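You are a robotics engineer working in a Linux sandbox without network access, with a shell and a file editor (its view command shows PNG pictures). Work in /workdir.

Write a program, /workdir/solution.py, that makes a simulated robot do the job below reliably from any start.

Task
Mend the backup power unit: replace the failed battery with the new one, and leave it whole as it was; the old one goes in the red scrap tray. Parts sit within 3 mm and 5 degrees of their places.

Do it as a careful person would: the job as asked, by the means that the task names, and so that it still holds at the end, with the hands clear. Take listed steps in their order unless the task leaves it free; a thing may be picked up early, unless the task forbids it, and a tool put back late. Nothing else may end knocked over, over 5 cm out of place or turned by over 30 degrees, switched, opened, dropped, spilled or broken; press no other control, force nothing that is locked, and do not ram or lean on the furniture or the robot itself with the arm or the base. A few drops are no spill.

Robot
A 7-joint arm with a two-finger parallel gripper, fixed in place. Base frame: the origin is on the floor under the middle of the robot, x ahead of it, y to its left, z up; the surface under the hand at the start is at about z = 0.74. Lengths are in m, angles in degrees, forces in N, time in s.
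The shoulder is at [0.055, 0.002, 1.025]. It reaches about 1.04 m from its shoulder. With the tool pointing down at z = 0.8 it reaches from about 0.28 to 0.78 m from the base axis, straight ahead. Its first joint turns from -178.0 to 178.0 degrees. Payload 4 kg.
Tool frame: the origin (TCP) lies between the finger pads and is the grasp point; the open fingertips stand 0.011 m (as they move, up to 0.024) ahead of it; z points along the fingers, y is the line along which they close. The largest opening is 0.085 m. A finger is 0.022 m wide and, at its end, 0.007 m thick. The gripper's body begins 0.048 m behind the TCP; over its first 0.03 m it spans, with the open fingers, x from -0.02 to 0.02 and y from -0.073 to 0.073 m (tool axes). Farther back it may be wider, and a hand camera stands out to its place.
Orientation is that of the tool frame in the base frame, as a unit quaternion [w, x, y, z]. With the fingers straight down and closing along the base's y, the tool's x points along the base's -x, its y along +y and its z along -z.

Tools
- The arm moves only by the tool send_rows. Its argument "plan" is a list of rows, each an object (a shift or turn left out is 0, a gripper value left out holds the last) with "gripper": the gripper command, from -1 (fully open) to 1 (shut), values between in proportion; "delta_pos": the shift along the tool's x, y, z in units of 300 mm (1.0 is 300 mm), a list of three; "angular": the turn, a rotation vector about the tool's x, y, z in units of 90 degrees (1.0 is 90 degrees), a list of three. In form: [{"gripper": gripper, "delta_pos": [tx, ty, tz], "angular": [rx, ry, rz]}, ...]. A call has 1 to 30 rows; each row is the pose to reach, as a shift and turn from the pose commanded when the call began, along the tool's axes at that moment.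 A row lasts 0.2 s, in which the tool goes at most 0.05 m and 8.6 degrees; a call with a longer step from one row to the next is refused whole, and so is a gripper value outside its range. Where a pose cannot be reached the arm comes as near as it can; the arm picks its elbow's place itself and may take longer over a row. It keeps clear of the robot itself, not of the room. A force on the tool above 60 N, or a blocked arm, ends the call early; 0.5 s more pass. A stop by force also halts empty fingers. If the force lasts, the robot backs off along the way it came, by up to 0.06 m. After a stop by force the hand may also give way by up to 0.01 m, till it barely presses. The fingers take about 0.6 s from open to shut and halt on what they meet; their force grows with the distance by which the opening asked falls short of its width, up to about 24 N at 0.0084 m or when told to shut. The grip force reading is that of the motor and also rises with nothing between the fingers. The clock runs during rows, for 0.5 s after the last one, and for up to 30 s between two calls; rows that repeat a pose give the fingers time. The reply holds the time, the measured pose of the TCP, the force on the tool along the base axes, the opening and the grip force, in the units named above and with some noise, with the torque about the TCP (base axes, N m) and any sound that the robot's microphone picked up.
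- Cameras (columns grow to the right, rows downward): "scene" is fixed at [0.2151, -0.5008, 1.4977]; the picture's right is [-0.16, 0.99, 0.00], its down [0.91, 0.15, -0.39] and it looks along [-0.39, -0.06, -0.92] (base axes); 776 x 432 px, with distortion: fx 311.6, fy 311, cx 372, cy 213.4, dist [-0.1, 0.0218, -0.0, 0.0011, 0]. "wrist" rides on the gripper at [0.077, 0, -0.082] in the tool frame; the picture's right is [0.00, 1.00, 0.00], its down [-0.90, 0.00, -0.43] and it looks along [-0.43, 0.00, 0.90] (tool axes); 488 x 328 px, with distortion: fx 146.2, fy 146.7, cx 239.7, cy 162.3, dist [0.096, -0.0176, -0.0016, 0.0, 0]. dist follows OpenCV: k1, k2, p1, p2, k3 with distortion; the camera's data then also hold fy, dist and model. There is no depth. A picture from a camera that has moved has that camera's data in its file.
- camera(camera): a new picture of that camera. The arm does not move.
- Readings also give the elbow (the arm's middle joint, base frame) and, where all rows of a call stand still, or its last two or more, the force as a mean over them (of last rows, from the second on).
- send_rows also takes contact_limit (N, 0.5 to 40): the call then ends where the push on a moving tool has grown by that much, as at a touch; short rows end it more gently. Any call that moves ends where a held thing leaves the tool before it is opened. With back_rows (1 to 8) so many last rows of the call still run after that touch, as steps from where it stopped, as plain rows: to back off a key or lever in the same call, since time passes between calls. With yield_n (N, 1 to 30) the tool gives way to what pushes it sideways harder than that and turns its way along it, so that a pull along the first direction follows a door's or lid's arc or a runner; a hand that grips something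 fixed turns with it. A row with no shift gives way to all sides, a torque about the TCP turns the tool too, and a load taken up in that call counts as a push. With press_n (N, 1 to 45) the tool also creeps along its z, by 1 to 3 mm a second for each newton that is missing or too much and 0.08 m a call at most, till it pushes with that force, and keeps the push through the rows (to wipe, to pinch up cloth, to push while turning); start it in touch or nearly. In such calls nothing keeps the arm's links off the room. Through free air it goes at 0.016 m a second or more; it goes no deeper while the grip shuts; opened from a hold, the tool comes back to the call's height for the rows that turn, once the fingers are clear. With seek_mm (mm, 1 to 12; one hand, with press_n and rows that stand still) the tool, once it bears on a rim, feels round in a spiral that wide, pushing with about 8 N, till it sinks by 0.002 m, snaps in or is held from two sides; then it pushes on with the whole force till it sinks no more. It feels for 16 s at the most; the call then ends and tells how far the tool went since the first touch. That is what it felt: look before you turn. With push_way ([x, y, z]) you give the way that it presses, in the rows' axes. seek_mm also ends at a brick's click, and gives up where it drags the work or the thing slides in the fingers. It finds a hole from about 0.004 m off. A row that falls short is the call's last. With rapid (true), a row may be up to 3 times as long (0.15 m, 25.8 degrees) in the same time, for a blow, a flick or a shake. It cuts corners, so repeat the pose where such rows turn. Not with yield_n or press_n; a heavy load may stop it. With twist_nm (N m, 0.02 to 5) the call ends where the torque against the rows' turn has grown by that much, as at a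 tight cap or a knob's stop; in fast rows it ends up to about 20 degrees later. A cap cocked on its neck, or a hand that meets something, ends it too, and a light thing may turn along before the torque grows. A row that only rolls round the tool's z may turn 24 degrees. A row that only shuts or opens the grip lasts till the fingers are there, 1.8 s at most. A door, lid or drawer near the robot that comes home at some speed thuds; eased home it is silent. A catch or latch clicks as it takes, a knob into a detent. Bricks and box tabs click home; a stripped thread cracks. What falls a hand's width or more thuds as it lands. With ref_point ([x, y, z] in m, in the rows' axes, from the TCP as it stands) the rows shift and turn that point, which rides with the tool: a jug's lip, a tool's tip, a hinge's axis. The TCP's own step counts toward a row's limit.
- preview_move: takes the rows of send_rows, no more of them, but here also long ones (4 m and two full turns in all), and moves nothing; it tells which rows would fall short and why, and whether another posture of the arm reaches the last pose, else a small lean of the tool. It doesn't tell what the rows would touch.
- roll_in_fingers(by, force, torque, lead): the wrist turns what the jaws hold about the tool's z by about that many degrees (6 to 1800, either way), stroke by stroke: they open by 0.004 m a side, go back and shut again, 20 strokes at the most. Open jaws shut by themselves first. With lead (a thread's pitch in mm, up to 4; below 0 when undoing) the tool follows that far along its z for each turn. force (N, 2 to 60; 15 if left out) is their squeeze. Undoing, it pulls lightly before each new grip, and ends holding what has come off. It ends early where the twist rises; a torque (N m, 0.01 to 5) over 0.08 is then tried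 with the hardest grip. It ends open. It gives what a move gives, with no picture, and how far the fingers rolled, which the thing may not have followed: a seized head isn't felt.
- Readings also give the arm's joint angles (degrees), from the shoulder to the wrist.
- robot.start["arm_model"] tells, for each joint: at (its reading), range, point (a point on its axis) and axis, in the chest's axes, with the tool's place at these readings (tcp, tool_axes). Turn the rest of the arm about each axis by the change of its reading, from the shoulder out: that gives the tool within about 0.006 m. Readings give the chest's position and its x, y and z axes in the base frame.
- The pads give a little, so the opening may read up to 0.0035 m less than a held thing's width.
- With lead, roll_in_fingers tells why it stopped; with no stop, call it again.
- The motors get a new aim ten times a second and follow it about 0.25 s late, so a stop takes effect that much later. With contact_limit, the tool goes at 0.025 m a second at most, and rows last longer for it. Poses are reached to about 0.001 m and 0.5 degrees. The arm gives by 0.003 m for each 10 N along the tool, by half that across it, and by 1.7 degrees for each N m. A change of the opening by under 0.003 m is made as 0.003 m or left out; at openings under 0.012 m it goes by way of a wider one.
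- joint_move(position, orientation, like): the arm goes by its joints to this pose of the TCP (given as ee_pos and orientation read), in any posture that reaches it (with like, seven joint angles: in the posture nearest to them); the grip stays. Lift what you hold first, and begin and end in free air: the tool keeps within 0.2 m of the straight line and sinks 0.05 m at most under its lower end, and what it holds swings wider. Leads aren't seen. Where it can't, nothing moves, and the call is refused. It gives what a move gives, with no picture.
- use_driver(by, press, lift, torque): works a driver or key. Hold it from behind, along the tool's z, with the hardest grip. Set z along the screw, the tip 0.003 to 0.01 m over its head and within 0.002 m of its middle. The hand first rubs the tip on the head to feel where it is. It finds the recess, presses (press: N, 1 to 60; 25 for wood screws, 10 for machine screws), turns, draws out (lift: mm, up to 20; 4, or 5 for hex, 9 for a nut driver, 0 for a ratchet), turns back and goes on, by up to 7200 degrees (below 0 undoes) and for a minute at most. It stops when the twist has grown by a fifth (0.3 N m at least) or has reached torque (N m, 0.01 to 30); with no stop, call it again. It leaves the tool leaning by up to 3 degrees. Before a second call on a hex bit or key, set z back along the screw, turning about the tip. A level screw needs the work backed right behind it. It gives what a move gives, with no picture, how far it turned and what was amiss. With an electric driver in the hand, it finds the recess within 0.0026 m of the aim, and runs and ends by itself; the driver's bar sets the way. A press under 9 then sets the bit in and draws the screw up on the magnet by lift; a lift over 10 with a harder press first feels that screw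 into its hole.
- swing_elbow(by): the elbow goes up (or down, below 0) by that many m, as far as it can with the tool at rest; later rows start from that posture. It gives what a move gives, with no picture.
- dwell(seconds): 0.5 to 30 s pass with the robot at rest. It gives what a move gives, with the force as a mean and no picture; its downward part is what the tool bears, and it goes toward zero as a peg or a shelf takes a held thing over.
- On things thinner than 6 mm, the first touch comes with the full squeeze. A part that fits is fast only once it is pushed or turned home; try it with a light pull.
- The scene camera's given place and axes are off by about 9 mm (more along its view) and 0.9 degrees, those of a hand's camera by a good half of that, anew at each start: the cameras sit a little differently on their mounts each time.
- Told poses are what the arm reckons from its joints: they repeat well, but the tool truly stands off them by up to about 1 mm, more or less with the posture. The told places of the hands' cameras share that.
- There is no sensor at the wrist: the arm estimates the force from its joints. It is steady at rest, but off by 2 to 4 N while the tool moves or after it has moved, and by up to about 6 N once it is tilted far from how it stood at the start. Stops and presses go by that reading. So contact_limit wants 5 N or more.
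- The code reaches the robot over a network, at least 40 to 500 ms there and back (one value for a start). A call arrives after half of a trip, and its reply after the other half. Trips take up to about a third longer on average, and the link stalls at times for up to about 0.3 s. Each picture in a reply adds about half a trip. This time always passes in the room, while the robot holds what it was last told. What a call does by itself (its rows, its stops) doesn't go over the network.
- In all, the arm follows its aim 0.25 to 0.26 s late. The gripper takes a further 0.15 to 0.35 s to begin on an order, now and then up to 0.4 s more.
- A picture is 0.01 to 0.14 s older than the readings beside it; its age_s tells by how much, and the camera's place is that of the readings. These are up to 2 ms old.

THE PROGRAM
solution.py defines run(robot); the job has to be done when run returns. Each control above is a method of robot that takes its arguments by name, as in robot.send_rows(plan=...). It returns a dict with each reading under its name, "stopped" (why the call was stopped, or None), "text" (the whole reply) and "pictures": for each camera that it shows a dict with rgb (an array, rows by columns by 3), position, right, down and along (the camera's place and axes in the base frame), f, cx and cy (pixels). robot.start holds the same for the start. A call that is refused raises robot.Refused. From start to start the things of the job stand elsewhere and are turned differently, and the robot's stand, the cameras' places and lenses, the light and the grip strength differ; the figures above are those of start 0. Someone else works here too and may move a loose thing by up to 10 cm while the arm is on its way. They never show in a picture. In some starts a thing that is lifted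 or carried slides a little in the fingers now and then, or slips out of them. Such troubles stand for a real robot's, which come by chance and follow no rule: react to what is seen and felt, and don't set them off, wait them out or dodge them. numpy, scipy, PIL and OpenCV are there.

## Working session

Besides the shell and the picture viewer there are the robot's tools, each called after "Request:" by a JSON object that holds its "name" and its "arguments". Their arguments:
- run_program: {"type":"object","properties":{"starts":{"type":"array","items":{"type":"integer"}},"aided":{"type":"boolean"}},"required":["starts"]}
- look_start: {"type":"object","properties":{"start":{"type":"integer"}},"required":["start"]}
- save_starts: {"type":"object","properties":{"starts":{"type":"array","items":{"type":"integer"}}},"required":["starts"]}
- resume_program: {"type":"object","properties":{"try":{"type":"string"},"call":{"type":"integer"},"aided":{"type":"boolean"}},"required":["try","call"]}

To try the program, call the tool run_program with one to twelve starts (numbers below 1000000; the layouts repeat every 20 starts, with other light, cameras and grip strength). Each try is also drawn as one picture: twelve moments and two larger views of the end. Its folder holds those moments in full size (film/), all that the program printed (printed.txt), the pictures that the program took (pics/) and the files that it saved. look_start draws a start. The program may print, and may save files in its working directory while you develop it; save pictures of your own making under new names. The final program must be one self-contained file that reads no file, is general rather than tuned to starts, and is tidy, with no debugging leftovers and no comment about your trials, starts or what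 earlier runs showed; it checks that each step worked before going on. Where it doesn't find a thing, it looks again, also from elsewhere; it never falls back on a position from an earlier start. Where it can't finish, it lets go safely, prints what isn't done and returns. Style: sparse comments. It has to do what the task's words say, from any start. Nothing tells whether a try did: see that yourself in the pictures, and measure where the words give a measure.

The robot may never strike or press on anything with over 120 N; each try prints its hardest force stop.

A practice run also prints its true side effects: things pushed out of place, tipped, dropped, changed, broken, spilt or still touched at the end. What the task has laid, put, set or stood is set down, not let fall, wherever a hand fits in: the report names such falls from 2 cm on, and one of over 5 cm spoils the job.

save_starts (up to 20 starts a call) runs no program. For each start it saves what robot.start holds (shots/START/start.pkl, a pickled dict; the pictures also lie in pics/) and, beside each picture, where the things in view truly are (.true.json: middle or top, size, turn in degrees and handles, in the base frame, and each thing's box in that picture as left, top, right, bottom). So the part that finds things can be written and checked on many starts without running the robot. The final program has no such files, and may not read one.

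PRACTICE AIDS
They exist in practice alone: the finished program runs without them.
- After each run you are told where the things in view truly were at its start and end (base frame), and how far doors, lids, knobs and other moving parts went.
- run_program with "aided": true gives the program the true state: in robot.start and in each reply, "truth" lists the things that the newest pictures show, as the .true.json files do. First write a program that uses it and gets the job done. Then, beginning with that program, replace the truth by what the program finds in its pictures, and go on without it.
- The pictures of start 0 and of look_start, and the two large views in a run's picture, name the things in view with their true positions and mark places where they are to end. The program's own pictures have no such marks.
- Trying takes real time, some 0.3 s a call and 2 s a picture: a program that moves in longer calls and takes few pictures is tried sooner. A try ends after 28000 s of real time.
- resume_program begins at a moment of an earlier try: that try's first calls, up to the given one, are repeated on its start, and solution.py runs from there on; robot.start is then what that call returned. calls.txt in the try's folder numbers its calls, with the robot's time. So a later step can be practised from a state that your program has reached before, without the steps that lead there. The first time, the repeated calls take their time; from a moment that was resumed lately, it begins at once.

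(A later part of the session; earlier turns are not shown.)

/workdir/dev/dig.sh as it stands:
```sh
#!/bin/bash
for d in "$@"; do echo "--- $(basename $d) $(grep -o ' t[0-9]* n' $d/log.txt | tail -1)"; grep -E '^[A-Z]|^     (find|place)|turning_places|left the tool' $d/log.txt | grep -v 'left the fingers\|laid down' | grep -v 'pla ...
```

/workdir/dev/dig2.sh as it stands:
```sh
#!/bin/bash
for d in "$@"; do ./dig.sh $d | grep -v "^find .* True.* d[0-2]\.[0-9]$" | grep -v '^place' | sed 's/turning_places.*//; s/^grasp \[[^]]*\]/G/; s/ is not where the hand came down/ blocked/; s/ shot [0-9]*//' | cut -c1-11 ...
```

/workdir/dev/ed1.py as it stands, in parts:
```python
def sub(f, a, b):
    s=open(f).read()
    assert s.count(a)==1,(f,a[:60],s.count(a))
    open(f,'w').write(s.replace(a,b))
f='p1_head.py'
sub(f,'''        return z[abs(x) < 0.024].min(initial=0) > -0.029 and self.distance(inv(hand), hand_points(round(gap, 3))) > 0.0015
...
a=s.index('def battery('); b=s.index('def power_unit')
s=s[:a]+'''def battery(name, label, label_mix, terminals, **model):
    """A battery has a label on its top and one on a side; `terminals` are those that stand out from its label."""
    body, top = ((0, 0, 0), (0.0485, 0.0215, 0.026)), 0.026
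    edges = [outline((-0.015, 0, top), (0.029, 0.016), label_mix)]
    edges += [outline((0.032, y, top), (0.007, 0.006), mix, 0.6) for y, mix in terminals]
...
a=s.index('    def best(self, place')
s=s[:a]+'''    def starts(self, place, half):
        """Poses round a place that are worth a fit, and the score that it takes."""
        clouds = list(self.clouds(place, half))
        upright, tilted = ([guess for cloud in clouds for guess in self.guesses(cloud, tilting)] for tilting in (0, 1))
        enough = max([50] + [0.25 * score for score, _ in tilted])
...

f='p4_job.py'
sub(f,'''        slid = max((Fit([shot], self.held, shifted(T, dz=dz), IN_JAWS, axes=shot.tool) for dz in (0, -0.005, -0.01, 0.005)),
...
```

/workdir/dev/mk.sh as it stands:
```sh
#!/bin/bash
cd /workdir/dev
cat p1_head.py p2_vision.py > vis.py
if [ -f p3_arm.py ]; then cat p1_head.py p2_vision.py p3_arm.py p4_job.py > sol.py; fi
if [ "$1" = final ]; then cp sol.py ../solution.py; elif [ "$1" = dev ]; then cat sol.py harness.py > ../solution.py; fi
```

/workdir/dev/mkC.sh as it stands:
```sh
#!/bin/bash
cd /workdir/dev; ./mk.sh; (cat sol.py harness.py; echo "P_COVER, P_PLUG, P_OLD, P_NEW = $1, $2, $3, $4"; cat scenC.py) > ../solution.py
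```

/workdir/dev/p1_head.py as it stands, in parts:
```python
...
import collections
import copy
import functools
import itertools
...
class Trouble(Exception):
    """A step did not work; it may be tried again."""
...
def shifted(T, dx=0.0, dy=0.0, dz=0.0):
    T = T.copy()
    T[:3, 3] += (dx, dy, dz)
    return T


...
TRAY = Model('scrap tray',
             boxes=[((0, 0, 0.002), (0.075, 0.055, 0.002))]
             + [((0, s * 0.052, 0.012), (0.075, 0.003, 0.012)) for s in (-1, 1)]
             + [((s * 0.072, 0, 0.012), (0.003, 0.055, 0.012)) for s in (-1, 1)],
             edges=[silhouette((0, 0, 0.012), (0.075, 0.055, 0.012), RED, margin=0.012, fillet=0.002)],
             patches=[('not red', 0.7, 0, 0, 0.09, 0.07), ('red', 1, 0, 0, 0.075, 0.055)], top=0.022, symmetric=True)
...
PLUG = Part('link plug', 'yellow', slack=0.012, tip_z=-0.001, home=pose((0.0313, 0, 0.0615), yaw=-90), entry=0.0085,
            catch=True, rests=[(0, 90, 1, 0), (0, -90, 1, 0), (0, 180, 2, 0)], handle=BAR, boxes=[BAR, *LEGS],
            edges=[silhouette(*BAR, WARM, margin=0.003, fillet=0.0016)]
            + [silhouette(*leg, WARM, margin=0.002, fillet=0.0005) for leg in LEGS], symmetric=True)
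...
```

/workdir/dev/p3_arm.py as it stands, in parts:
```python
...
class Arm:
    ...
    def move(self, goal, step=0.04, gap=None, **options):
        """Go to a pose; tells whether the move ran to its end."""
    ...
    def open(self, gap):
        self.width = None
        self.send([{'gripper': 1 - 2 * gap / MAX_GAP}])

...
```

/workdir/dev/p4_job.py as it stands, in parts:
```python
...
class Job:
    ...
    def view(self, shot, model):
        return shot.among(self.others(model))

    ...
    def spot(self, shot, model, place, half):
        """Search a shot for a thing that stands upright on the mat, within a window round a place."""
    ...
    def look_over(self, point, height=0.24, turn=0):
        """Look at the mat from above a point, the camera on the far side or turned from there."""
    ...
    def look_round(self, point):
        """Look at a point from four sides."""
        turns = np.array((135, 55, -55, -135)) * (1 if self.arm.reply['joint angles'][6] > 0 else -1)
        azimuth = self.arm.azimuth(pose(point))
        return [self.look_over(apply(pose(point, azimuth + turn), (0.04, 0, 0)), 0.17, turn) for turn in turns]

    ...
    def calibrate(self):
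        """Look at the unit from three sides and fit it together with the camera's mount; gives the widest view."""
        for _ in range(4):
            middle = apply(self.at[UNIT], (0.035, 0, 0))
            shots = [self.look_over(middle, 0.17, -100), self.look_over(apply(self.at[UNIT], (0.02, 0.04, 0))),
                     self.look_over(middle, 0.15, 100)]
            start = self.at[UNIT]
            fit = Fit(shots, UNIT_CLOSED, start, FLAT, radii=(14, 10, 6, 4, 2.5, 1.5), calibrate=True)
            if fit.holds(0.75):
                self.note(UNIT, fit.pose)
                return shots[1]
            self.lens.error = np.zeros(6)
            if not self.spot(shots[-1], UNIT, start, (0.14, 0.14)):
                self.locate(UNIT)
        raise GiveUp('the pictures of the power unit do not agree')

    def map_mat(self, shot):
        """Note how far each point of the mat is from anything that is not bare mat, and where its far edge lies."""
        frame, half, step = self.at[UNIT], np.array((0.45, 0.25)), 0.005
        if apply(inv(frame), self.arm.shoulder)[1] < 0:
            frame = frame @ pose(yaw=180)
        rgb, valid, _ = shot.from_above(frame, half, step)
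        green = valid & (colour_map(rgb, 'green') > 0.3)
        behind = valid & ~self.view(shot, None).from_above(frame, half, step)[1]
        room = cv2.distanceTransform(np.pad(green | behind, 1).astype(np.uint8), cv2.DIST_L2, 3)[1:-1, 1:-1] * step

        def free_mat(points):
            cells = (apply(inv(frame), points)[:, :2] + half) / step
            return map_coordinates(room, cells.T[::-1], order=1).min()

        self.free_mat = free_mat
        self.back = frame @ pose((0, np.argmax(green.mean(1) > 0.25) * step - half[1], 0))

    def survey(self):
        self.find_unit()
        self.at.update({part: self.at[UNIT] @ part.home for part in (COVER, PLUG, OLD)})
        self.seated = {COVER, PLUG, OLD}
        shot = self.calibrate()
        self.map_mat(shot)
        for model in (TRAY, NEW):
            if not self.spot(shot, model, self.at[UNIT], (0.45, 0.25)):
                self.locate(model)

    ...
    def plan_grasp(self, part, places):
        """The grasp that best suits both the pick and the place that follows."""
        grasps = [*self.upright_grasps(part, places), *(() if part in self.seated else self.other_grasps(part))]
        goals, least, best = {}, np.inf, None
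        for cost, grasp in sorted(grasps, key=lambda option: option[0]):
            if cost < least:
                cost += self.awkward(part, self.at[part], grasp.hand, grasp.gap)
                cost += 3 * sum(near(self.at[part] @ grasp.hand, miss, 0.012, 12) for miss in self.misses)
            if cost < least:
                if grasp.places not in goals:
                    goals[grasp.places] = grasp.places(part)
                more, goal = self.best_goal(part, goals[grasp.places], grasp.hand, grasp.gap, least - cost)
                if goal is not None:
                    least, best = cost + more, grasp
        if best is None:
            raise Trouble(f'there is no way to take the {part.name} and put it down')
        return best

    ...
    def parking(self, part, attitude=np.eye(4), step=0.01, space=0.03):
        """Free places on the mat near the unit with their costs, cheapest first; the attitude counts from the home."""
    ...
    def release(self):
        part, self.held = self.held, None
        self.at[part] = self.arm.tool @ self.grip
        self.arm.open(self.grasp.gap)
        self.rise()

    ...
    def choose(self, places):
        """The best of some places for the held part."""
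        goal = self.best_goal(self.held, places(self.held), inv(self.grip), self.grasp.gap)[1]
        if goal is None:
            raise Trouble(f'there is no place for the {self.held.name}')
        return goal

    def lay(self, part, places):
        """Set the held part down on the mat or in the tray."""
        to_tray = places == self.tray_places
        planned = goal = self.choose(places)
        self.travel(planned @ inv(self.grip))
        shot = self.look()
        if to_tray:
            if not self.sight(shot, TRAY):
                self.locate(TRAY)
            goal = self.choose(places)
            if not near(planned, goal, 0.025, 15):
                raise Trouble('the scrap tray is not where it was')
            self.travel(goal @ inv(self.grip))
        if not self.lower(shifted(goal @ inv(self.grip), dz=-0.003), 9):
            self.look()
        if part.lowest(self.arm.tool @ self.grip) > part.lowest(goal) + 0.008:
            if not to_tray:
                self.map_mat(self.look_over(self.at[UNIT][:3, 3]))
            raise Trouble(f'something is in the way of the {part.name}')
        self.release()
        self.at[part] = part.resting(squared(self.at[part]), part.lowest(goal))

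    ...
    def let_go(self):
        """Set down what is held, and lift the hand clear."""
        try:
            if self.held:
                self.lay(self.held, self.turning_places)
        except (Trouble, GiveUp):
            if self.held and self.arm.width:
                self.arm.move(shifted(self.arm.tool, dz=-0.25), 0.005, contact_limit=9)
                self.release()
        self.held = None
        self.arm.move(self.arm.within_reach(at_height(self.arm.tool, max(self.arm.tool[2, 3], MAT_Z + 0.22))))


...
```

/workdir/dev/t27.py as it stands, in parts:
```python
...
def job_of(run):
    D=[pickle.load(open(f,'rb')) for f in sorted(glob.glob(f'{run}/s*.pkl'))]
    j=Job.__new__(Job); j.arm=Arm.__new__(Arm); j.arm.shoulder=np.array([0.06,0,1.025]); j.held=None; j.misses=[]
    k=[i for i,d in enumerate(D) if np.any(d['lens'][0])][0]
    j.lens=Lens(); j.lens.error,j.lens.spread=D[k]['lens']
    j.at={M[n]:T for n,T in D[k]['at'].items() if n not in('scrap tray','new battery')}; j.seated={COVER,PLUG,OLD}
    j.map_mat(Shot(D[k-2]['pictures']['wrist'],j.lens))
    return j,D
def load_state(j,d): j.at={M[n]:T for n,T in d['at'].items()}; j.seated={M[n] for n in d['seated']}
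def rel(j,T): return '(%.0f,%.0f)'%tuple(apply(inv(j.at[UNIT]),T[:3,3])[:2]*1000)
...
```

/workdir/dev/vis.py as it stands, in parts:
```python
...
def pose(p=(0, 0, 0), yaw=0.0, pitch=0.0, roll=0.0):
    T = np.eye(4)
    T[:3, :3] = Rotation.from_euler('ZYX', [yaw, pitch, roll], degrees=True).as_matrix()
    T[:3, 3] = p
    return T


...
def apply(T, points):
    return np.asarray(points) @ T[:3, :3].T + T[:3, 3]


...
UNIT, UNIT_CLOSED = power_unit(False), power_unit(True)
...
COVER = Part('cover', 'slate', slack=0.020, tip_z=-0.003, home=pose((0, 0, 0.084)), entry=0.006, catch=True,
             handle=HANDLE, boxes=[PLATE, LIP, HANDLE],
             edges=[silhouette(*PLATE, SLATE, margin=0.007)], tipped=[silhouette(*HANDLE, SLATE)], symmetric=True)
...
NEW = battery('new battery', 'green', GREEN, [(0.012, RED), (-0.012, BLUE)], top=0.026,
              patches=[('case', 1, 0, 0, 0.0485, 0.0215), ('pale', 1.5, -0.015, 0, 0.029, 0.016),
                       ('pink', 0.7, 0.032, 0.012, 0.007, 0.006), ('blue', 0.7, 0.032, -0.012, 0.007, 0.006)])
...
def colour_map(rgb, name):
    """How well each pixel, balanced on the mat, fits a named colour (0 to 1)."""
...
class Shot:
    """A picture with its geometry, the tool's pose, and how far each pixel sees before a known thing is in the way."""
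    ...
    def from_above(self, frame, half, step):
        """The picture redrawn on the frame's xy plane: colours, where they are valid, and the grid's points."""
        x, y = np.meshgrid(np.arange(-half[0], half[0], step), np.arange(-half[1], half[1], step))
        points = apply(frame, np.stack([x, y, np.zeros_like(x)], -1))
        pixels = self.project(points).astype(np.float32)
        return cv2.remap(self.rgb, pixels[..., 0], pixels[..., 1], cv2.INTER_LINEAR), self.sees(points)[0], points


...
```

Request:
{"name": "run_program", "arguments": {"starts": [24,14,16,8,17,0,3,6], "aided": true}}

```text
start 24: the program ran to its end; ended at 186 s after 114 calls; force stops 0; side effects: none; picture: runs/034_start24/film.png
truly, at the start (base frame, m): new battery middle [0.046, -0.684, 0.772], turned 12.0 degrees; battery cover middle [0.249, -0.635, 0.83], turned -180.0 degrees; red scrap tray top [0.502, -0.635, 0.75], turned 0.0 degrees
truly, at the end (base frame, m): battery cover middle [0.249, -0.635, 0.83], turned -180.0 degrees; failed battery middle [0.502, -0.619, 0.776], turned 180.0 degrees; red scrap tray top [0.502, -0.635, 0.75], turned 0.0 degrees; backup power unit middle [0.287, -0.635, 0.784], turned -180.0 degrees; green job board middle [0.27, -0.595, 0.743], turned 180.0 degrees; backup power leaflet middle [0.273, -0.916, 0.873], turned 168.0 degrees; red scrap tray middle [0.502, -0.635, 0.758], turned 180.0 degrees
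The battery is replaced and the unit is whole again.

start 14: the program ran to its end; ended at 51 s after 39 calls; force stops 0; side effects: none; picture: runs/034_start14/film.png
truly, at the start (base frame, m): new battery middle [0.375, -0.424, 0.772], turned -56.0 degrees; battery cover middle [0.59, -0.308, 0.83], turned -135.0 degrees; red scrap tray top [0.769, -0.13, 0.75], turned 45.0 degrees
truly, at the end (base frame, m): new battery middle [0.375, -0.424, 0.772], turned -56.0 degrees; battery cover middle [0.59, -0.308, 0.83], turned -135.0 degrees; red scrap tray top [0.769, -0.13, 0.75], turned 45.0 degrees; backup power unit middle [0.617, -0.281, 0.784], turned -135.0 degrees; green job board middle [0.576, -0.265, 0.743], turned -135.0 degrees; backup power leaflet middle [0.838, -0.478, 0.873], turned -131.0 degrees; red scrap tray middle [0.769, -0.13, 0.758], turned -135.0 degrees
Stopped: the cover could not be put in its place. Not done: take the c

start 16: the program ran to its end; ended at 50 s after 39 calls; force stops 0; side effects: none; picture: runs/034_start16/film.png
truly, at the start (base frame, m): new battery middle [0.456, -0.486, 0.772], turned 50.0 degrees; battery cover middle [0.59, -0.308, 0.83], turned -135.0 degrees; red scrap tray top [0.769, -0.13, 0.75], turned 45.0 degrees
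truly, at the end (base frame, m): new battery middle [0.456, -0.486, 0.772], turned 50.0 degrees; battery cover middle [0.59, -0.308, 0.83], turned -135.0 degrees; red scrap tray top [0.769, -0.13, 0.75], turned 45.0 degrees; backup power unit middle [0.617, -0.281, 0.784], turned -135.0 degrees; green job board middle [0.576, -0.265, 0.743], turned -135.0 degrees; red scrap tray middle [0.769, -0.13, 0.758], turned -135.0 degrees; backup power leaflet middle [0.881, -0.42, 0.873], turned -141.0 degrees
Stopped: the cover could not be put in its place. Not done: take the c

start 8: the program ran to its end; ended at 76 s after 48 calls; force stops 0; side effects: none; picture: runs/034_start8/film.png
truly, at the start (base frame, m): new battery middle [0.415, -0.579, 0.772], turned -66.0 degrees; battery cover middle [0.554, -0.414, 0.83], turned -135.0 degrees; red scrap tray top [0.733, -0.236, 0.75], turned 45.0 degrees; red scrap tray middle [0.733, -0.236, 0.758], turned -135.0 degrees
truly, at the end (base frame, m): new battery middle [0.415, -0.579, 0.772], turned -66.0 degrees; battery cover middle [0.554, -0.414, 0.83], turned -135.0 degrees; red scrap tray top [0.733, -0.236, 0.75], turned 45.0 degrees; backup power unit middle [0.582, -0.387, 0.784], turned -135.0 degrees; green job board middle [0.541, -0.371, 0.743], turned -135.0 degrees; backup power leaflet middle [0.746, -0.607, 0.873], turned -138.0 degrees; red scrap tray middle [0.733, -0.236, 0.758], turned -135.0 degrees
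Stopped: the cover could not be put in its place. Not done: take the c

start 17: the program ran to its end; ended at 183 s after 111 calls; force stops 0; side effects: none; picture: runs/034_start17/film.png
truly, at the start (base frame, m): new battery middle [0.015, -0.695, 0.772], turned 134.0 degrees; battery cover middle [0.149, -0.635, 0.83], turned -180.0 degrees; red scrap tray top [0.402, -0.635, 0.75], turned 0.0 degrees; green job board middle [0.17, -0.595, 0.743], turned -180.0 degrees; backup power unit middle [0.188, -0.635, 0.784], turned -180.0 degrees
truly, at the end (base frame, m): battery cover middle [0.149, -0.635, 0.83], turned -180.0 degrees; failed battery middle [0.403, -0.634, 0.776], turned -180.0 degrees; backup power unit middle [0.187, -0.635, 0.784], turned -180.0 degrees; green job board middle [0.17, -0.595, 0.743], turned 180.0 degrees; red scrap tray middle [0.402, -0.635, 0.758], turned -180.0 degrees; backup power leaflet middle [0.213, -0.945, 0.873], turned 173.0 degrees
The battery is replaced and the unit is whole again.

start 0: the program ran to its end; ended at 188 s after 106 calls; force stops 0; side effects: none; picture: runs/034_start0/film.png
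truly, at the start (base frame, m): new battery middle [-0.012, -0.455, 0.772], turned 95.0 degrees; battery cover middle [0.099, -0.535, 0.83], turned -180.0 degrees; red scrap tray top [0.352, -0.535, 0.75], turned 0.0 degrees
truly, at the end (base frame, m): battery cover middle [0.099, -0.535, 0.83], turned 180.0 degrees; failed battery middle [0.353, -0.535, 0.776], turned 180.0 degrees; red scrap tray top [0.352, -0.535, 0.75], turned 0.0 degrees; backup power unit middle [0.137, -0.535, 0.784], turned -180.0 degrees; green job board middle [0.12, -0.495, 0.743], turned 180.0 degrees; red scrap tray middle [0.352, -0.535, 0.758], turned 180.0 degrees; backup power leaflet middle [0.183, -0.848, 0.873], turned 173.0 degrees
The battery is replaced and the unit is whole again.

start 3: the program ran to its end; ended at 248 s after 133 calls; force stops 0; side effects: none; picture: runs/034_start3/film.png
truly, at the start (base frame, m): new battery middle [0.291, -0.332, 0.772], turned -75.0 degrees; battery cover middle [0.413, -0.273, 0.83], turned -135.0 degrees; red scrap tray top [0.592, -0.094, 0.75], turned 45.0 degrees; backup power unit middle [0.44, -0.246, 0.784], turned -135.0 degrees; green job board middle [0.399, -0.23, 0.743], turned -135.0 degrees; red scrap tray middle [0.592, -0.094, 0.758], turned -135.0 degrees; backup power leaflet middle [0.721, -0.409, 0.873], turned -124.0 degrees
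truly, at the end (base frame, m): battery cover middle [0.413, -0.273, 0.83], turned -135.0 degrees; failed battery middle [0.592, -0.093, 0.776], turned -135.0 degrees; red scrap tray top [0.592, -0.094, 0.75], turned 45.0 degrees; backup power unit middle [0.44, -0.246, 0.784], turned -135.0 degrees; green job board middle [0.399, -0.23, 0.743], turned -135.0 degrees; red scrap tray middle [0.592, -0.094, 0.758], turned -135.0 degrees; backup power leaflet middle [0.721, -0.409, 0.873], turned -124.0 degrees
The battery is replaced and the unit is whole again.

start 6: the program ran to its end; ended at 208 s after 117 calls; force stops 0; side effects: none; picture: runs/034_start6/film.png
truly, at the start (base frame, m): new battery middle [0.025, -0.527, 0.772], turned -45.0 degrees; battery cover middle [0.199, -0.485, 0.83], turned -180.0 degrees; red scrap tray top [0.452, -0.485, 0.75], turned 0.0 degrees; backup power unit middle [0.238, -0.485, 0.784], turned -180.0 degrees; green job board middle [0.22, -0.445, 0.743], turned -180.0 degrees; red scrap tray middle [0.452, -0.485, 0.758], turned -180.0 degrees
truly, at the end (base frame, m): battery cover middle [0.199, -0.485, 0.83], turned -180.0 degrees; failed battery middle [0.455, -0.484, 0.776], turned -180.0 degrees; backup power unit middle [0.237, -0.485, 0.784], turned -180.0 degrees; green job board middle [0.22, -0.445, 0.743], turned -180.0 degrees; red scrap tray middle [0.452, -0.485, 0.758], turned 180.0 degrees; backup power leaflet middle [0.28, -0.781, 0.873], turned 171.0 degrees
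The battery is replaced and the unit is whole again.
```

```bash
cd /workdir/dev; for d in ../runs/034_start*; do echo "-- $d"; grep '^[A-Z]\|^== \(locate\|press\)\|     grasp\|track.*False' $d/log.txt | sed 's/^ *//; s/grasp \[[^]]*\]/G/; s/\.[0-9]\([ )]\)/\1/g; s/ dev.*//; s/ w[0-9/]* c/ c/; s/ [a-z_]* [0-9.]*s$//' | head -16 | tr '\n' '|' | cut -c1-700; echo; done; grep -v shot ../runs/034_start14/log.txt | sed -n 12,24p | cut -c1-200
```

```text
-- ../runs/034_start0
G (2 0 106 y-0 t-6) c0|G (31 -2 85 y-90 t-6) c1|G (2 -0 64 y0 t-20) c0|G (-110 82 57 y-85 t-7) c0|== press_home new battery|G (-11 128 35 y-36 t-6) c0|== press_home link plug|G (-222 -36 36 y-167 t-6) c0|== press_home cover|The battery is replaced and the unit is whole again.|

-- ../runs/034_start14
Trying again: there is no way to take the cover and put it down.|== locate power unit|Trying again: there is no way to take the cover and put it down.|== locate power unit|Trying again: there is no way to take the cover and put it down.|== locate power unit|Trying again: there is no way to take the cover and put it down.|== locate power unit|Trying again: there is no way to take the cover and put it down.|== locate power unit|Trying again: there is no way to take the cover and put it down.|== locate power unit|Trying again: there is no way to take the cover and put it down.|== locate power unit|Trying again: there is no way to take the cover and put it down.|== locate power unit|

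-- ../runs/034_start16
Trying again: there is no way to take the cover and put it down.|== locate power unit|Trying again: there is no way to take the cover and put it down.|== locate power unit|Trying again: there is no way to take the cover and put it down.|== locate power unit|Trying again: there is no way to take the cover and put it down.|== locate power unit|Trying again: there is no way to take the cover and put it down.|== locate power unit|Trying again: there is no way to take the cover and put it down.|== locate power unit|Trying again: there is no way to take the cover and put it down.|== locate power unit|Trying again: there is no way to take the cover and put it down.|== locate power unit|

-- ../runs/034_start17
G (-14 0 106 y0 t-6) c0|G (31 14 85 y-90 t-6) c0|G (-5 -0 61 y180 t-14) c0|G (-139 -54 62 y133 t-20) c0|== press_home new battery|G (250 115 34 y-161 t0) c0|== press_home link plug|G (-242 64 36 y-105 t-6) c0|== press_home cover|The battery is replaced and the unit is whole again.|

-- ../runs/034_start24
G (0 0 105 y-0 t0) c0|G (31 -9 85 y-90 t-6) c1|G (-27 -0 68 y180 t-20) c0|G (-187 -46 58 y-167 t-14) c0|== press_home new battery|G (-276 18 35 y45 t-6) c0|== press_home link plug|G (-114 102 36 y-122 t-6) c0|== press_home cover|The battery is replaced and the unit is whole again.|

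-- ../runs/034_start3
G (-9 -0 106 y-0 t-6) c0|G (31 -2 85 y-90 t-6) c1|G (-7 0 64 y-0 t-20) c0|G (-126 46 58 y-120 t-20) c0|The new battery left the fingers.|== locate new battery|G (-136 29 62 y-120 t-20) c0|== press_home new battery|G (131 144 35 y74 t-6) c0|== press_home link plug|G (257 134 36 y177 t-6) c0|== press_home cover|The battery is replaced and the unit is whole again.|

-- ../runs/034_start6
G (2 0 106 y-0 t-6) c0|G (31 -9 85 y-90 t-6) c0|G (-7 -0 68 y180 t-20) c0|G (-172 -43 62 y134 t-20) c0|== press_home new battery|G (86 107 35 y-119 t-6) c0|== press_home link plug|G (-300 55 35 y-53 t0) c0|== press_home cover|The battery is replaced and the unit is whole again.|

-- ../runs/034_start8
Trying again: there is no way to take the cover and put it down.|== locate power unit|Trying again: there is no way to take the cover and put it down.|== locate power unit|Trying again: there is no way to take the cover and put it down.|== locate power unit|Trying again: there is no way to take the cover and put it down.|== locate power unit|Trying again: there is no way to take the cover and put it down.|== locate power unit|Trying again: there is no way to take the cover and put it down.|== locate power unit|Trying again: there is no way to take the cover and put it down.|== locate power unit|Trying again: there is no way to take the cover and put it down.|== locate power unit|

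== locate power unit
  #9 t21 n15  (-0.1 -0.2 239.6 y-75.2 t-0.1) F [-0.2, 1.4, 0.3] gap 0.0852 0.0 j3 -30 j7 -11  
     spot power unit True 0.7s ('(0.0 0.0 0.0 y0.0 t0.0)', 'err(-0.7 -1.1 -0.0 y-0.1 T0)')
== pick cover
Trying again: there is no way to take the cover and put it down.
== locate power unit
  #11 t23 n2  (-0.5 -0.3 239.7 y-75.1 t-0.1) F [-0.3, 1.4, 0.4] gap 0.0852 0.0 j3 -30 j7 -11  
     spot power unit True 0.8s ('(-0.0 -0.0 0.0 y-0.0 t0.0)', 'err(-0.8 -1.0 -0.0 y-0.2 T0)')
== pick cover
Trying again: there is no way to take the cover and put it down.
== locate power unit
  #13 t25 n2  (0.5 0.1 240.8 y-75.0 t-0.1) F [-0.6, 0.6, -0.5] gap 0.0852 0.0 j3 -30 j7 -11  
     spot power unit True 0.7s ('(-0.0 0.0 0.0 y0.0 t0.0)', 'err(-0.7 -1.0 -0.0 y-0.1 T0)')
```

```bash
cd /workdir/dev; cat t27.py | head -40; cat dv.py | head -30
```

```text
from sol import *
import pickle,glob,time,sys,re
np.set_printoptions(precision=2,suppress=True,linewidth=200)
M={m.name:m for m in (UNIT,TRAY,COVER,PLUG,OLD,NEW)}
def job_of(run):
    D=[pickle.load(open(f,'rb')) for f in sorted(glob.glob(f'{run}/s*.pkl'))]
    j=Job.__new__(Job); j.arm=Arm.__new__(Arm); j.arm.shoulder=np.array([0.06,0,1.025]); j.held=None; j.misses=[]
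    k=[i for i,d in enumerate(D) if np.any(d['lens'][0])][0]
    j.lens=Lens(); j.lens.error,j.lens.spread=D[k]['lens']
    j.at={M[n]:T for n,T in D[k]['at'].items() if n not in('scrap tray','new battery')}; j.seated={COVER,PLUG,OLD}
    j.map_mat(Shot(D[k-2]['pictures']['wrist'],j.lens))
    return j,D
def load_state(j,d): j.at={M[n]:T for n,T in d['at'].items()}; j.seated={M[n] for n in d['seated']}
def rel(j,T): return '(%.0f,%.0f)'%tuple(apply(inv(j.at[UNIT]),T[:3,3])[:2]*1000)
def follow(j,part,places):
    seq=rel(j,j.at[part])+'t%.0f'%tilt_of(j.at[part]); worst=0
    for step in range(6):
        t=time.time()
        try: g=j.plan_grasp(part,places)
        except Trouble: return seq+' NOWAY',99
        t=time.time()-t
        c=j.awkward(part,j.at[part],g.hand,g.gap); lean=180-tilt_of(j.at[part]@g.hand)
        goal=j.best_goal(part,g.places(part),g.hand,g.gap)[1]; c2=j.awkward(part,goal,g.hand,g.gap); worst=max(worst,c,c2)
        seq+=' [w%.0f L%.0f/%.0f c%.1f/%.1f %.0fs]'%(g.width*1000,lean,180-tilt_of(goal@g.hand),c,c2,t)
        if g.places==places: return seq,worst
        j.at[part]=goal; seq+=rel(j,goal)+'t%.0f'%tilt_of(goal)
    return seq+' LOOP',99
if __name__=='__main__':
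    import cases
    for run,name,n in sorted(cases.cases(),key=lambda c:c[1])[int(sys.argv[1])::2]:
        j,D=job_of('/workdir/runs/'+run); part=M[name]; load_state(j,D[n-1]); j.seated.discard(part)
        if part is PLUG and tilt_of(j.at[COVER])>10: j.at[COVER]=j.parking(COVER)[0][1]
        if part is NEW: j.seated=set(); j.at={m:T for m,T in j.at.items() if m in (UNIT,TRAY,NEW)}; j.at[COVER]=j.at[UNIT]@pose((0,.135,.014)); 
        shots=[Shot(D[n-1+k]['pictures']['wrist'],j.lens,D[n-1+k]['gap']) for k in (0,1,3,4)]
        if not j.find(shots,part,j.at[part][:3,3],0.25): print(run,name,'not found'); continue
        print(run[9:],name[:5],follow(j,part,j.home_place if part is NEW else j.parking)[0],flush=True)
from vis import *
import pickle,time,json,glob
np.set_printoptions(precision=2,suppress=True,linewidth=200)
def load(f): return pickle.load(open(f'/workdir/runs/{f}.pkl','rb'))
NAMES={'battery cover':COVER,'battery link plug':PLUG,'failed battery':OLD,'new battery':NEW,'backup power unit':UNIT,'red scrap tray':TRAY}
def true_poses(truth):
    out={}
    for t in truth:
        if t['name'] in NAMES and 'centre' in t:
            m=NAMES[t['name']]; c=np.array(t['centre']); y=t['yaw']
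            if m is UNIT: out['unit']=at_height(pose(c,y+180)@pose((-0.0386,0,0)),MAT_Z)
            elif m is TRAY: out['tray']=at_height(pose(c,y+180),MAT_Z)
            else: out[m.name]=pose(c,y+(180 if m in (OLD,NEW) else 0))
    return out
def err(T,G,sym=False):
    dy=wrap(yaw_of(T)-yaw_of(G))
    if sym: dy=(dy+90)%180-90
    return np.r_[(T[:3,3]-G[:3,3])*1000,dy,tilt_of(T)]
def draw(s,edges,T,sc=2,radius=1.5):
    im=cv2.resize(np.clip(s.rgb*1.15,0,255).astype(np.uint8),None,fx=sc,fy=sc,interpolation=cv2.INTER_CUBIC)
    m=cv2.resize(s.free,None,fx=sc,fy=sc,interpolation=0); cs,_=cv2.findContours(m,cv2.RETR_LIST,cv2.CHAIN_APPROX_NONE); cv2.drawContours(im,cs,-1,(255,0,255),1)
    for ed,T in zip(edges,T):
        e=Edges(s,ed,T,radius); r=e.misses(T)
        for p,q,k in zip(e.pixels,s.project(apply(T,e.points)),r):
            cv2.circle(im,tuple(np.round((q+.5)*sc-.5).astype(int)),1,(0,255,0) if abs(k)<0.9 else (255,0,0),-1)
    return im
def sheet(ims,cols,f='/tmp/a.png'):
    ims=list(ims)
    while len(ims)%cols: ims.append(ims[0]*0)
    cv2.imwrite(f,np.vstack([np.hstack(ims[i:i+cols]) for i in range(0,len(ims),cols)])[...,::-1])
```

```bash
cd /workdir/dev; cat > t39.py <<'E'
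from t27 import *
ims=[]
for r in ('034_start14','034_start16','034_start8','034_start24'):
    j,D=job_of('/workdir/runs/'+r); k=[i for i,d in enumerate(D) if 'new battery' in d['at']][0]; load_state(j,D[k])
    print(r,rel(j,j.at[NEW]),[(y,len(j.parking(COVER,pose(yaw=y),0.01,0.012))) for y in range(0,180,15)])
    us,vs=np.arange(-0.45,0.45,0.005),np.arange(-0.25,0.25,0.005)
    im=np.array([[j.free_mat(apply(j.at[UNIT],[(u,v,0)])) for u in us] for v in vs])
    ims.append(cv2.resize((np.clip(im/0.03,0,1)*200+55*(im>0)).astype(np.uint8),None,fx=3,fy=3,interpolation=0))
cv2.imwrite('/tmp/a.png',np.vstack([np.hstack(ims[:2]),np.hstack(ims[2:])]))
E
python3 t39.py
```

```text
034_start14 (-233,70) [(0, 30), (15, 2), (30, 1), (45, 0), (60, 0), (75, 0), (90, 0), (105, 0), (120, 0), (135, 0), (150, 0), (165, 2)]
034_start16 (-220,-31) [(0, 30), (15, 2), (30, 1), (45, 3), (60, 0), (75, 2), (90, 0), (105, 0), (120, 1), (135, 1), (150, 1), (165, 4)]
034_start8 (-214,-18) [(0, 30), (15, 3), (30, 5), (45, 2), (60, 0), (75, 0), (90, 0), (105, 0), (120, 0), (135, 0), (150, 0), (165, 1)]
034_start24 (-202,-49) [(0, 27), (15, 2), (30, 2), (45, 2), (60, 3), (75, 0), (90, 0), (105, 0), (120, 0), (135, 1), (150, 1), (165, 2)]
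```

View /tmp/a.png

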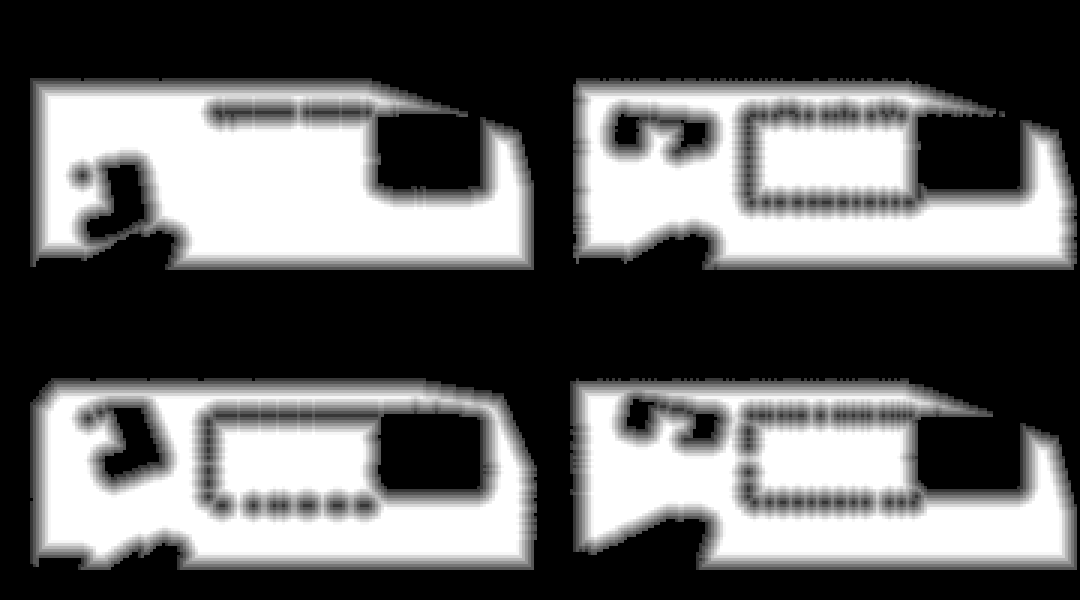

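```bash
cd /workdir/dev; cat > ed4.py <<'E'
exec(open('ed1.py').read().split("f='p1_head.py'")[0])
f='p4_job.py'
sub(f,'''    def map_mat(self, shot):''','''    def map_mat(self, shots):''')
sub(f,'''        rgb, valid, _ = shot.from_above(frame, half, step)
        green = valid & (colour_map(rgb, 'green') > 0.3)
        behind = valid & ~self.view(shot, None).from_above(frame, half, step)[1]
        room = cv2.distanceTransform(np.pad(green | behind, 1).astype(np.uint8), cv2.DIST_L2, 3)[1:-1, 1:-1] * step
''','''        green = in_frame = in_sight = False
        for shot in shots:
            rgb, valid, _ = shot.from_above(frame, half, step)
            green = green | (valid & (colour_map(rgb, 'green') > 0.3))
            in_frame, in_sight = in_frame | valid, in_sight | self.view(shot, None).from_above(frame, half, step)[1]
        free = green | (in_frame & ~in_sight)
        room = cv2.distanceTransform(np.pad(free, 1).astype(np.uint8), cv2.DIST_L2, 3)[1:-1, 1:-1] * step
''')
sub(f,'''fit it together with the camera's mount; gives the widest view."""''','''fit it together with the camera's mount; gives the shots."""''')
sub(f,'''                return shots[1]
''','''                return shots
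''')
sub(f,'''        shot = self.calibrate()
        self.map_mat(shot)
        for model in (TRAY, NEW):
            if not self.spot(shot, model,''','''        shots = self.calibrate()
        self.map_mat(shots)
        for model in (TRAY, NEW):
            if not self.spot(shots[1], model,''')
sub(f,'''    def survey(self):''','''    def map_anew(self):
        self.map_mat(self.look_round(self.at[UNIT][:3, 3]))

    def survey(self):''')
sub(f,'''        if best is None:
            raise Trouble(f'there is no way''','''        if best is None:
            self.map_anew()
            raise Trouble(f'there is no way''')
sub(f,'''        if goal is None:
            raise Trouble(f'there is no place''','''        if goal is None:
            self.map_anew()
            raise Trouble(f'there is no place''')
sub(f,'''                self.map_mat(self.look_over(self.at[UNIT][:3, 3]))
''','''                self.map_anew()
''')
sub('t27.py',"j.map_mat(Shot(D[k-2]['pictures']['wrist'],j.lens))","j.map_mat([Shot(D[k-i]['pictures']['wrist'],j.lens) for i in (3,2,1)])")
E
python3 ed4.py; ./mk.sh; cat > t39.py <<'E'
from t27 import *
ims=[]
for r in ['031_start%d'%i for i in range(10)]+['032_start%d'%i for i in range(10,20)]:
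    j,D=job_of('/workdir/runs/'+r); k=[i for i,d in enumerate(D) if 'new battery' in d['at']][0]; load_state(j,D[k])
    c=j.parking(COVER); j.at[COVER]=c[0][1]; j.seated.discard(COVER); p=j.parking(PLUG)
    print(r[9:],rel(j,j.at[NEW]),len(c),rel(j,c[0][1]),len(p),rel(j,p[0][1]),rel(j,j.back),end=' | ')
    us,vs=np.arange(-0.45,0.45,0.01),np.arange(-0.25,0.25,0.01)
    im=np.array([[j.free_mat(apply(j.at[UNIT],[(u,v,0)])) for u in us] for v in vs])
    ims.append(cv2.resize((np.clip(im/0.03,0,1)*200+55*(im>0)).astype(np.uint8),None,fx=3,fy=3,interpolation=0))
cv2.imwrite('/tmp/a.png',np.vstack([np.hstack(ims[i:i+4]) for i in range(0,20,4)]))
E
python3 t39.py
```

```text
0 (-111,80) 30 (40,135) 30 (-129,-65) (0,-115) | 1 (-192,-17) 30 (-0,135) 30 (151,135) (0,-115) | 2 (-197,94) 30 (-0,135) 30 (-109,-25) (0,-115) | 3 (-127,45) 30 (40,135) 30 (191,125) (-0,-115) | 4 (-203,-49) 30 (-0,135) 30 (131,135) (0,-115) | 5 (-222,58) 30 (20,135) 30 (-109,-5) (0,-115) | 6 (-174,-42) 30 (-160,125) 30 (31,125) (0,-115) | 7 (-153,-18) 30 (-0,135) 30 (151,125) (0,-115) | 8 (-215,-18) 30 (-160,135) 30 (31,135) (0,-115) | 9 (-218,65) 30 (20,135) 30 (-129,-15) (0,-115) | 10 (-171,31) 30 (-0,135) 30 (151,125) (0,-115) | 11 (-247,-31) 30 (-0,135) 30 (-129,5) (-0,-115) | 12 (-252,33) 30 (-0,135) 30 (-109,-5) (-0,-115) | 13 (-130,-30) 30 (40,135) 30 (-109,125) (-0,-115) | 14 (-233,70) 30 (-0,135) 30 (-129,5) (0,-115) | 15 (-204,-54) 30 (-0,135) 30 (-109,-5) (0,-115) | 16 (-220,-31) 30 (-180,105) 30 (31,125) (0,-115) | 17 (-134,-60) 30 (-0,135) 30 (151,125) (0,-115) | 18 (5,98) 30 (-180,-5) 30 (131,125) (0,-115) | 19 (-151,45) 29 (20,135) 30 (151,135) (-0,-115) | 
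```

View /tmp/a.png

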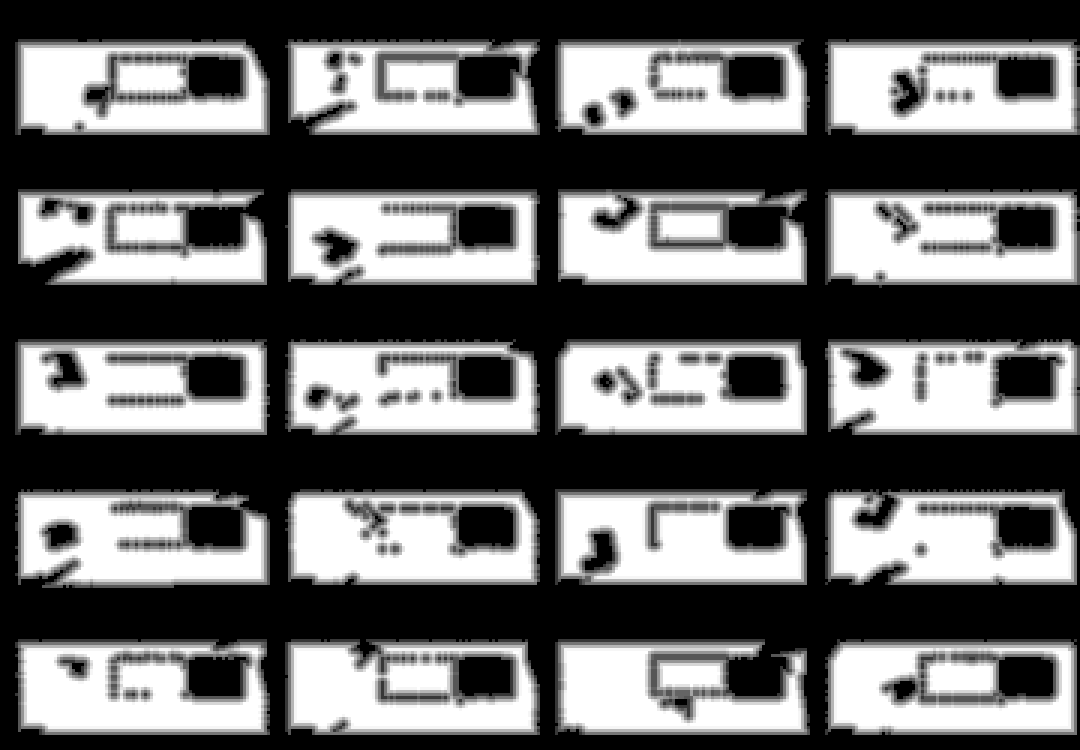

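```bash
cd /workdir/dev; cat > ed5.py <<'E'
exec(open('ed1.py').read().split("f='p1_head.py'")[0])
f='p4_job.py'
sub(f,'''        """Set down what is held, and lift the hand clear."""
        try:
            if self.held:
                self.lay(self.held, self.turning_places)
        except (Trouble, GiveUp):
            if self.held and self.arm.width:
                self.arm.move(shifted(self.arm.tool, dz=-0.25), 0.005, contact_limit=9)
                self.release()
        self.held = None
        self.arm.move(''','''        """Set down what is held, at a free place or else right below, and lift the hand clear."""
        with contextlib.suppress(Trouble, GiveUp, self.robot.Refused):
            if self.arm.width:
                self.lay(self.held, self.turning_places)
        with contextlib.suppress(Trouble):
            if self.arm.width:
                self.arm.move(shifted(self.arm.tool, dz=-0.25), 0.005, contact_limit=9)
                self.release()
        self.arm.move(''')
sub('p1_head.py','import copy\n','import contextlib\nimport copy\n')
E
python3 ed5.py; ./mkC.sh 0.35 0.35 0.35 0.35
```

```text
(no output)
```

Request:
{"name": "run_program", "arguments": {"starts": [1,5,7,11,13,16,18,19], "aided": true}}

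```text
start 1: the program ran to its end; ended at 172 s after 113 calls; force stops 0; side effects: none; picture: runs/035_start1/film.png
truly, at the start (base frame, m): new battery middle [0.056, -0.552, 0.772], turned 106.0 degrees; battery cover middle [0.249, -0.535, 0.83], turned -180.0 degrees; red scrap tray top [0.502, -0.535, 0.75], turned 0.0 degrees; backup power unit middle [0.288, -0.535, 0.784], turned -180.0 degrees; green job board middle [0.27, -0.495, 0.743], turned -180.0 degrees
truly, at the end (base frame, m): battery cover middle [0.249, -0.535, 0.83], turned -180.0 degrees; failed battery middle [0.501, -0.535, 0.776], turned 180.0 degrees; backup power unit middle [0.288, -0.535, 0.784], turned -180.0 degrees; green job board middle [0.27, -0.495, 0.743], turned -180.0 degrees; red scrap tray middle [0.502, -0.535, 0.758], turned -180.0 degrees; backup power leaflet middle [0.367, -0.825, 0.873], turned 165.0 degrees
The battery is replaced and the unit is whole again.

start 5: the program ran to its end; ended at 261 s after 132 calls; force stops 0; side effects: none; picture: runs/035_start5/film.png
truly, at the start (base frame, m): new battery middle [0.25, -0.424, 0.772], turned -111.0 degrees; battery cover middle [0.448, -0.308, 0.83], turned -135.0 degrees; red scrap tray top [0.627, -0.129, 0.75], turned 45.0 degrees; green job board middle [0.435, -0.265, 0.743], turned -135.0 degrees; backup power unit middle [0.476, -0.281, 0.784], turned -135.0 degrees
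truly, at the end (base frame, m): battery cover middle [0.448, -0.308, 0.83], turned -135.0 degrees; failed battery middle [0.628, -0.13, 0.776], turned -135.0 degrees; red scrap tray top [0.627, -0.129, 0.75], turned 45.0 degrees; backup power unit middle [0.476, -0.281, 0.784], turned -135.0 degrees; green job board middle [0.435, -0.265, 0.743], turned -135.0 degrees; red scrap tray middle [0.627, -0.129, 0.758], turned -135.0 degrees; backup power leaflet middle [0.753, -0.408, 0.873], turned -142.0 degrees
The battery is replaced and the unit is whole again.

start 7: the program ran to its end; ended at 238 s after 131 calls; force stops 0; side effects: none; picture: runs/035_start7/film.png
truly, at the start (base frame, m): new battery middle [0.353, -0.429, 0.772], turned 92.0 degrees; battery cover middle [0.448, -0.308, 0.83], turned -135.0 degrees; red scrap tray top [0.627, -0.13, 0.75], turned 45.0 degrees; backup power unit middle [0.475, -0.281, 0.784], turned -135.0 degrees; green job board middle [0.435, -0.265, 0.743], turned -135.0 degrees; red scrap tray middle [0.627, -0.13, 0.758], turned -135.0 degrees
truly, at the end (base frame, m): battery cover middle [0.448, -0.309, 0.83], turned -135.0 degrees; failed battery middle [0.627, -0.13, 0.776], turned -135.0 degrees; red scrap tray top [0.627, -0.13, 0.75], turned 45.0 degrees; backup power unit middle [0.476, -0.281, 0.784], turned -135.0 degrees; green job board middle [0.435, -0.265, 0.743], turned -135.0 degrees; red scrap tray middle [0.627, -0.13, 0.758], turned -135.0 degrees; backup power leaflet middle [0.744, -0.436, 0.873], turned -137.0 degrees
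The battery is replaced and the unit is whole again.

start 11: the program ran to its end; ended at 266 s after 136 calls; force stops 0; side effects: none; picture: runs/035_start11/film.png
truly, at the start (base frame, m): new battery middle [0.33, -0.47, 0.772], turned -98.0 degrees; battery cover middle [0.484, -0.273, 0.83], turned -135.0 degrees; red scrap tray top [0.663, -0.094, 0.75], turned 45.0 degrees; backup power unit middle [0.511, -0.246, 0.784], turned -135.0 degrees; green job board middle [0.47, -0.23, 0.743], turned -135.0 degrees; backup power leaflet middle [0.638, -0.482, 0.873], turned -138.0 degrees
truly, at the end (base frame, m): battery cover middle [0.484, -0.273, 0.83], turned -135.0 degrees; failed battery middle [0.662, -0.094, 0.776], turned -135.0 degrees; red scrap tray top [0.663, -0.094, 0.75], turned 45.0 degrees; backup power unit middle [0.511, -0.246, 0.784], turned -135.0 degrees; green job board middle [0.47, -0.23, 0.743], turned -135.0 degrees; backup power leaflet middle [0.638, -0.482, 0.873], turned -138.0 degrees; red scrap tray middle [0.663, -0.094, 0.758], turned -135.0 degrees
The battery is replaced and the unit is whole again.

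start 13: the program ran to its end; ended at 233 s after 136 calls; force stops 0; side effects: none; picture: runs/035_start13/film.png
truly, at the start (base frame, m): new battery middle [0.377, -0.493, 0.772], turned 91.0 degrees; battery cover middle [0.448, -0.379, 0.83], turned -135.0 degrees; red scrap tray top [0.627, -0.2, 0.75], turned 45.0 degrees; red scrap tray middle [0.627, -0.2, 0.758], turned -135.0 degrees; backup power unit middle [0.475, -0.352, 0.784], turned -135.0 degrees; green job board middle [0.435, -0.336, 0.743], turned -135.0 degrees
truly, at the end (base frame, m): battery cover middle [0.448, -0.379, 0.83], turned -135.0 degrees; backup power unit middle [0.476, -0.352, 0.784], turned -135.0 degrees; green job board middle [0.435, -0.336, 0.743], turned -135.0 degrees; backup power leaflet middle [0.608, -0.588, 0.873], turned -139.0 degrees; red scrap tray middle [0.627, -0.2, 0.758], turned -135.0 degrees
The battery is replaced and the unit is whole again.

start 16: the program ran to its end; ended at 261 s after 149 calls; force stops 0; side effects: none; picture: runs/035_start16/film.png
truly, at the start (base frame, m): new battery middle [0.456, -0.486, 0.772], turned 50.0 degrees; battery cover middle [0.59, -0.308, 0.83], turned -135.0 degrees; red scrap tray top [0.769, -0.13, 0.75], turned 45.0 degrees
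truly, at the end (base frame, m): battery cover middle [0.59, -0.308, 0.83], turned -135.0 degrees; failed battery middle [0.768, -0.128, 0.776], turned -135.0 degrees; red scrap tray top [0.769, -0.13, 0.75], turned 45.0 degrees; backup power unit middle [0.617, -0.281, 0.784], turned -135.0 degrees; green job board middle [0.576, -0.265, 0.743], turned -135.0 degrees; red scrap tray middle [0.769, -0.13, 0.758], turned -135.0 degrees; backup power leaflet middle [0.881, -0.42, 0.873], turned -141.0 degrees
The battery is replaced and the unit is whole again.

start 18: the program ran to its end; ended at 366 s after 191 calls; force stops 0; side effects: none; picture: runs/035_start18/film.png
truly, at the start (base frame, m): new battery middle [0.254, -0.437, 0.772], turned 175.0 degrees; battery cover middle [0.249, -0.535, 0.83], turned -180.0 degrees; red scrap tray top [0.502, -0.535, 0.75], turned 0.0 degrees; backup power unit middle [0.288, -0.535, 0.784], turned -180.0 degrees; green job board middle [0.27, -0.495, 0.743], turned -180.0 degrees; red scrap tray middle [0.502, -0.535, 0.758], turned -180.0 degrees
truly, at the end (base frame, m): battery cover middle [0.249, -0.535, 0.83], turned -180.0 degrees; backup power unit middle [0.287, -0.535, 0.784], turned -180.0 degrees; green job board middle [0.27, -0.495, 0.743], turned -180.0 degrees; red scrap tray middle [0.502, -0.535, 0.758], turned -180.0 degrees; backup power leaflet middle [0.358, -0.836, 0.873], turned 168.0 degrees
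The battery is replaced and the unit is whole again.

start 19: the program ran to its end; ended at 343 s after 177 calls; force stops 0; side effects: none; picture: runs/035_start19/film.png
truly, at the start (base frame, m): new battery middle [0.344, -0.49, 0.772], turned -154.0 degrees; battery cover middle [0.484, -0.414, 0.83], turned -135.0 degrees; red scrap tray top [0.663, -0.236, 0.75], turned 45.0 degrees
truly, at the end (base frame, m): battery cover middle [0.483, -0.414, 0.83], turned -135.0 degrees; failed battery middle [0.662, -0.236, 0.776], turned -135.0 degrees; red scrap tray top [0.663, -0.236, 0.75], turned 45.0 degrees; backup power unit middle [0.51, -0.387, 0.784], turned -135.0 degrees; green job board middle [0.47, -0.371, 0.743], turned -135.0 degrees; backup power leaflet middle [0.698, -0.603, 0.873], turned -127.0 degrees; red scrap tray middle [0.663, -0.236, 0.758], turned -135.0 degrees
The battery is replaced and the unit is whole again.
```

```bash
cd /workdir/dev; N=20 ./dig2.sh ../runs/035_start*
```

```text
--- 035_start1  t172 n|The is replaced and the unit is whole again.|
--- 035_start11  t266 n|DROP cover from [-0. -0. 94.] to (0 0 85 y180 t0) tilt 0|The is replaced and the unit is whole again.|
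--- 035_start13  t233 n|DROP cover from [-104.   24.  112.] to (-88 15 62 y176 t0) tilt 61|The is replaced and the unit is whole again.|
--- 035_start16  t260 n|DROP new from [-63. -17. 124.] to (-54 -16 102 y-50 t0) tilt 0|DROP new from [-47. -15. 134.] to (-48 -15 102 y-44 t0) tilt 0|The is replaced and the unit is whole again.|
--- 035_start18  t366 n|DROP plug from [ 31.   0. 101.] to (13 0 69 y-88 t0) tilt 90|G (8 5 88 y90 t-15) w14/28 c0 |G (-158 123 19 y-0 t-35) w74/85 c0 |TA: the plug blocked.|The is replaced and the unit is whole again.|
--- 035_start19  t343 n|#20 t36 n22 cont=9 (18 135 91 y-0 t-0) F [1.0, -1.1, 1.7] gap 0 28 j3 -46 j7 54  stopped in row 9: the held th|#86 t167 n5  (-151 46 151 y-18 t-0) F [-0.3, -0.4, 0.2] gap 0.0324 0 j3 -43 j7 64  stopped in row 5: the held |DROP new from [ -0.  -0. 110.] to (-1 1 32 y-0 t0) tilt 0|The is replaced and the unit is whole again.|
--- 035_start5  t261 n|DROP new from [-0. -0. 72.] to (-1 -0 32 y-0 t0) tilt 0|The is replaced and the unit is whole again.|
--- 035_start7  t238 n|DROP plug from [151. 125.  57.] to (151 123 11 y-88 t0) tilt 0|The is replaced and the unit is whole again.|
```

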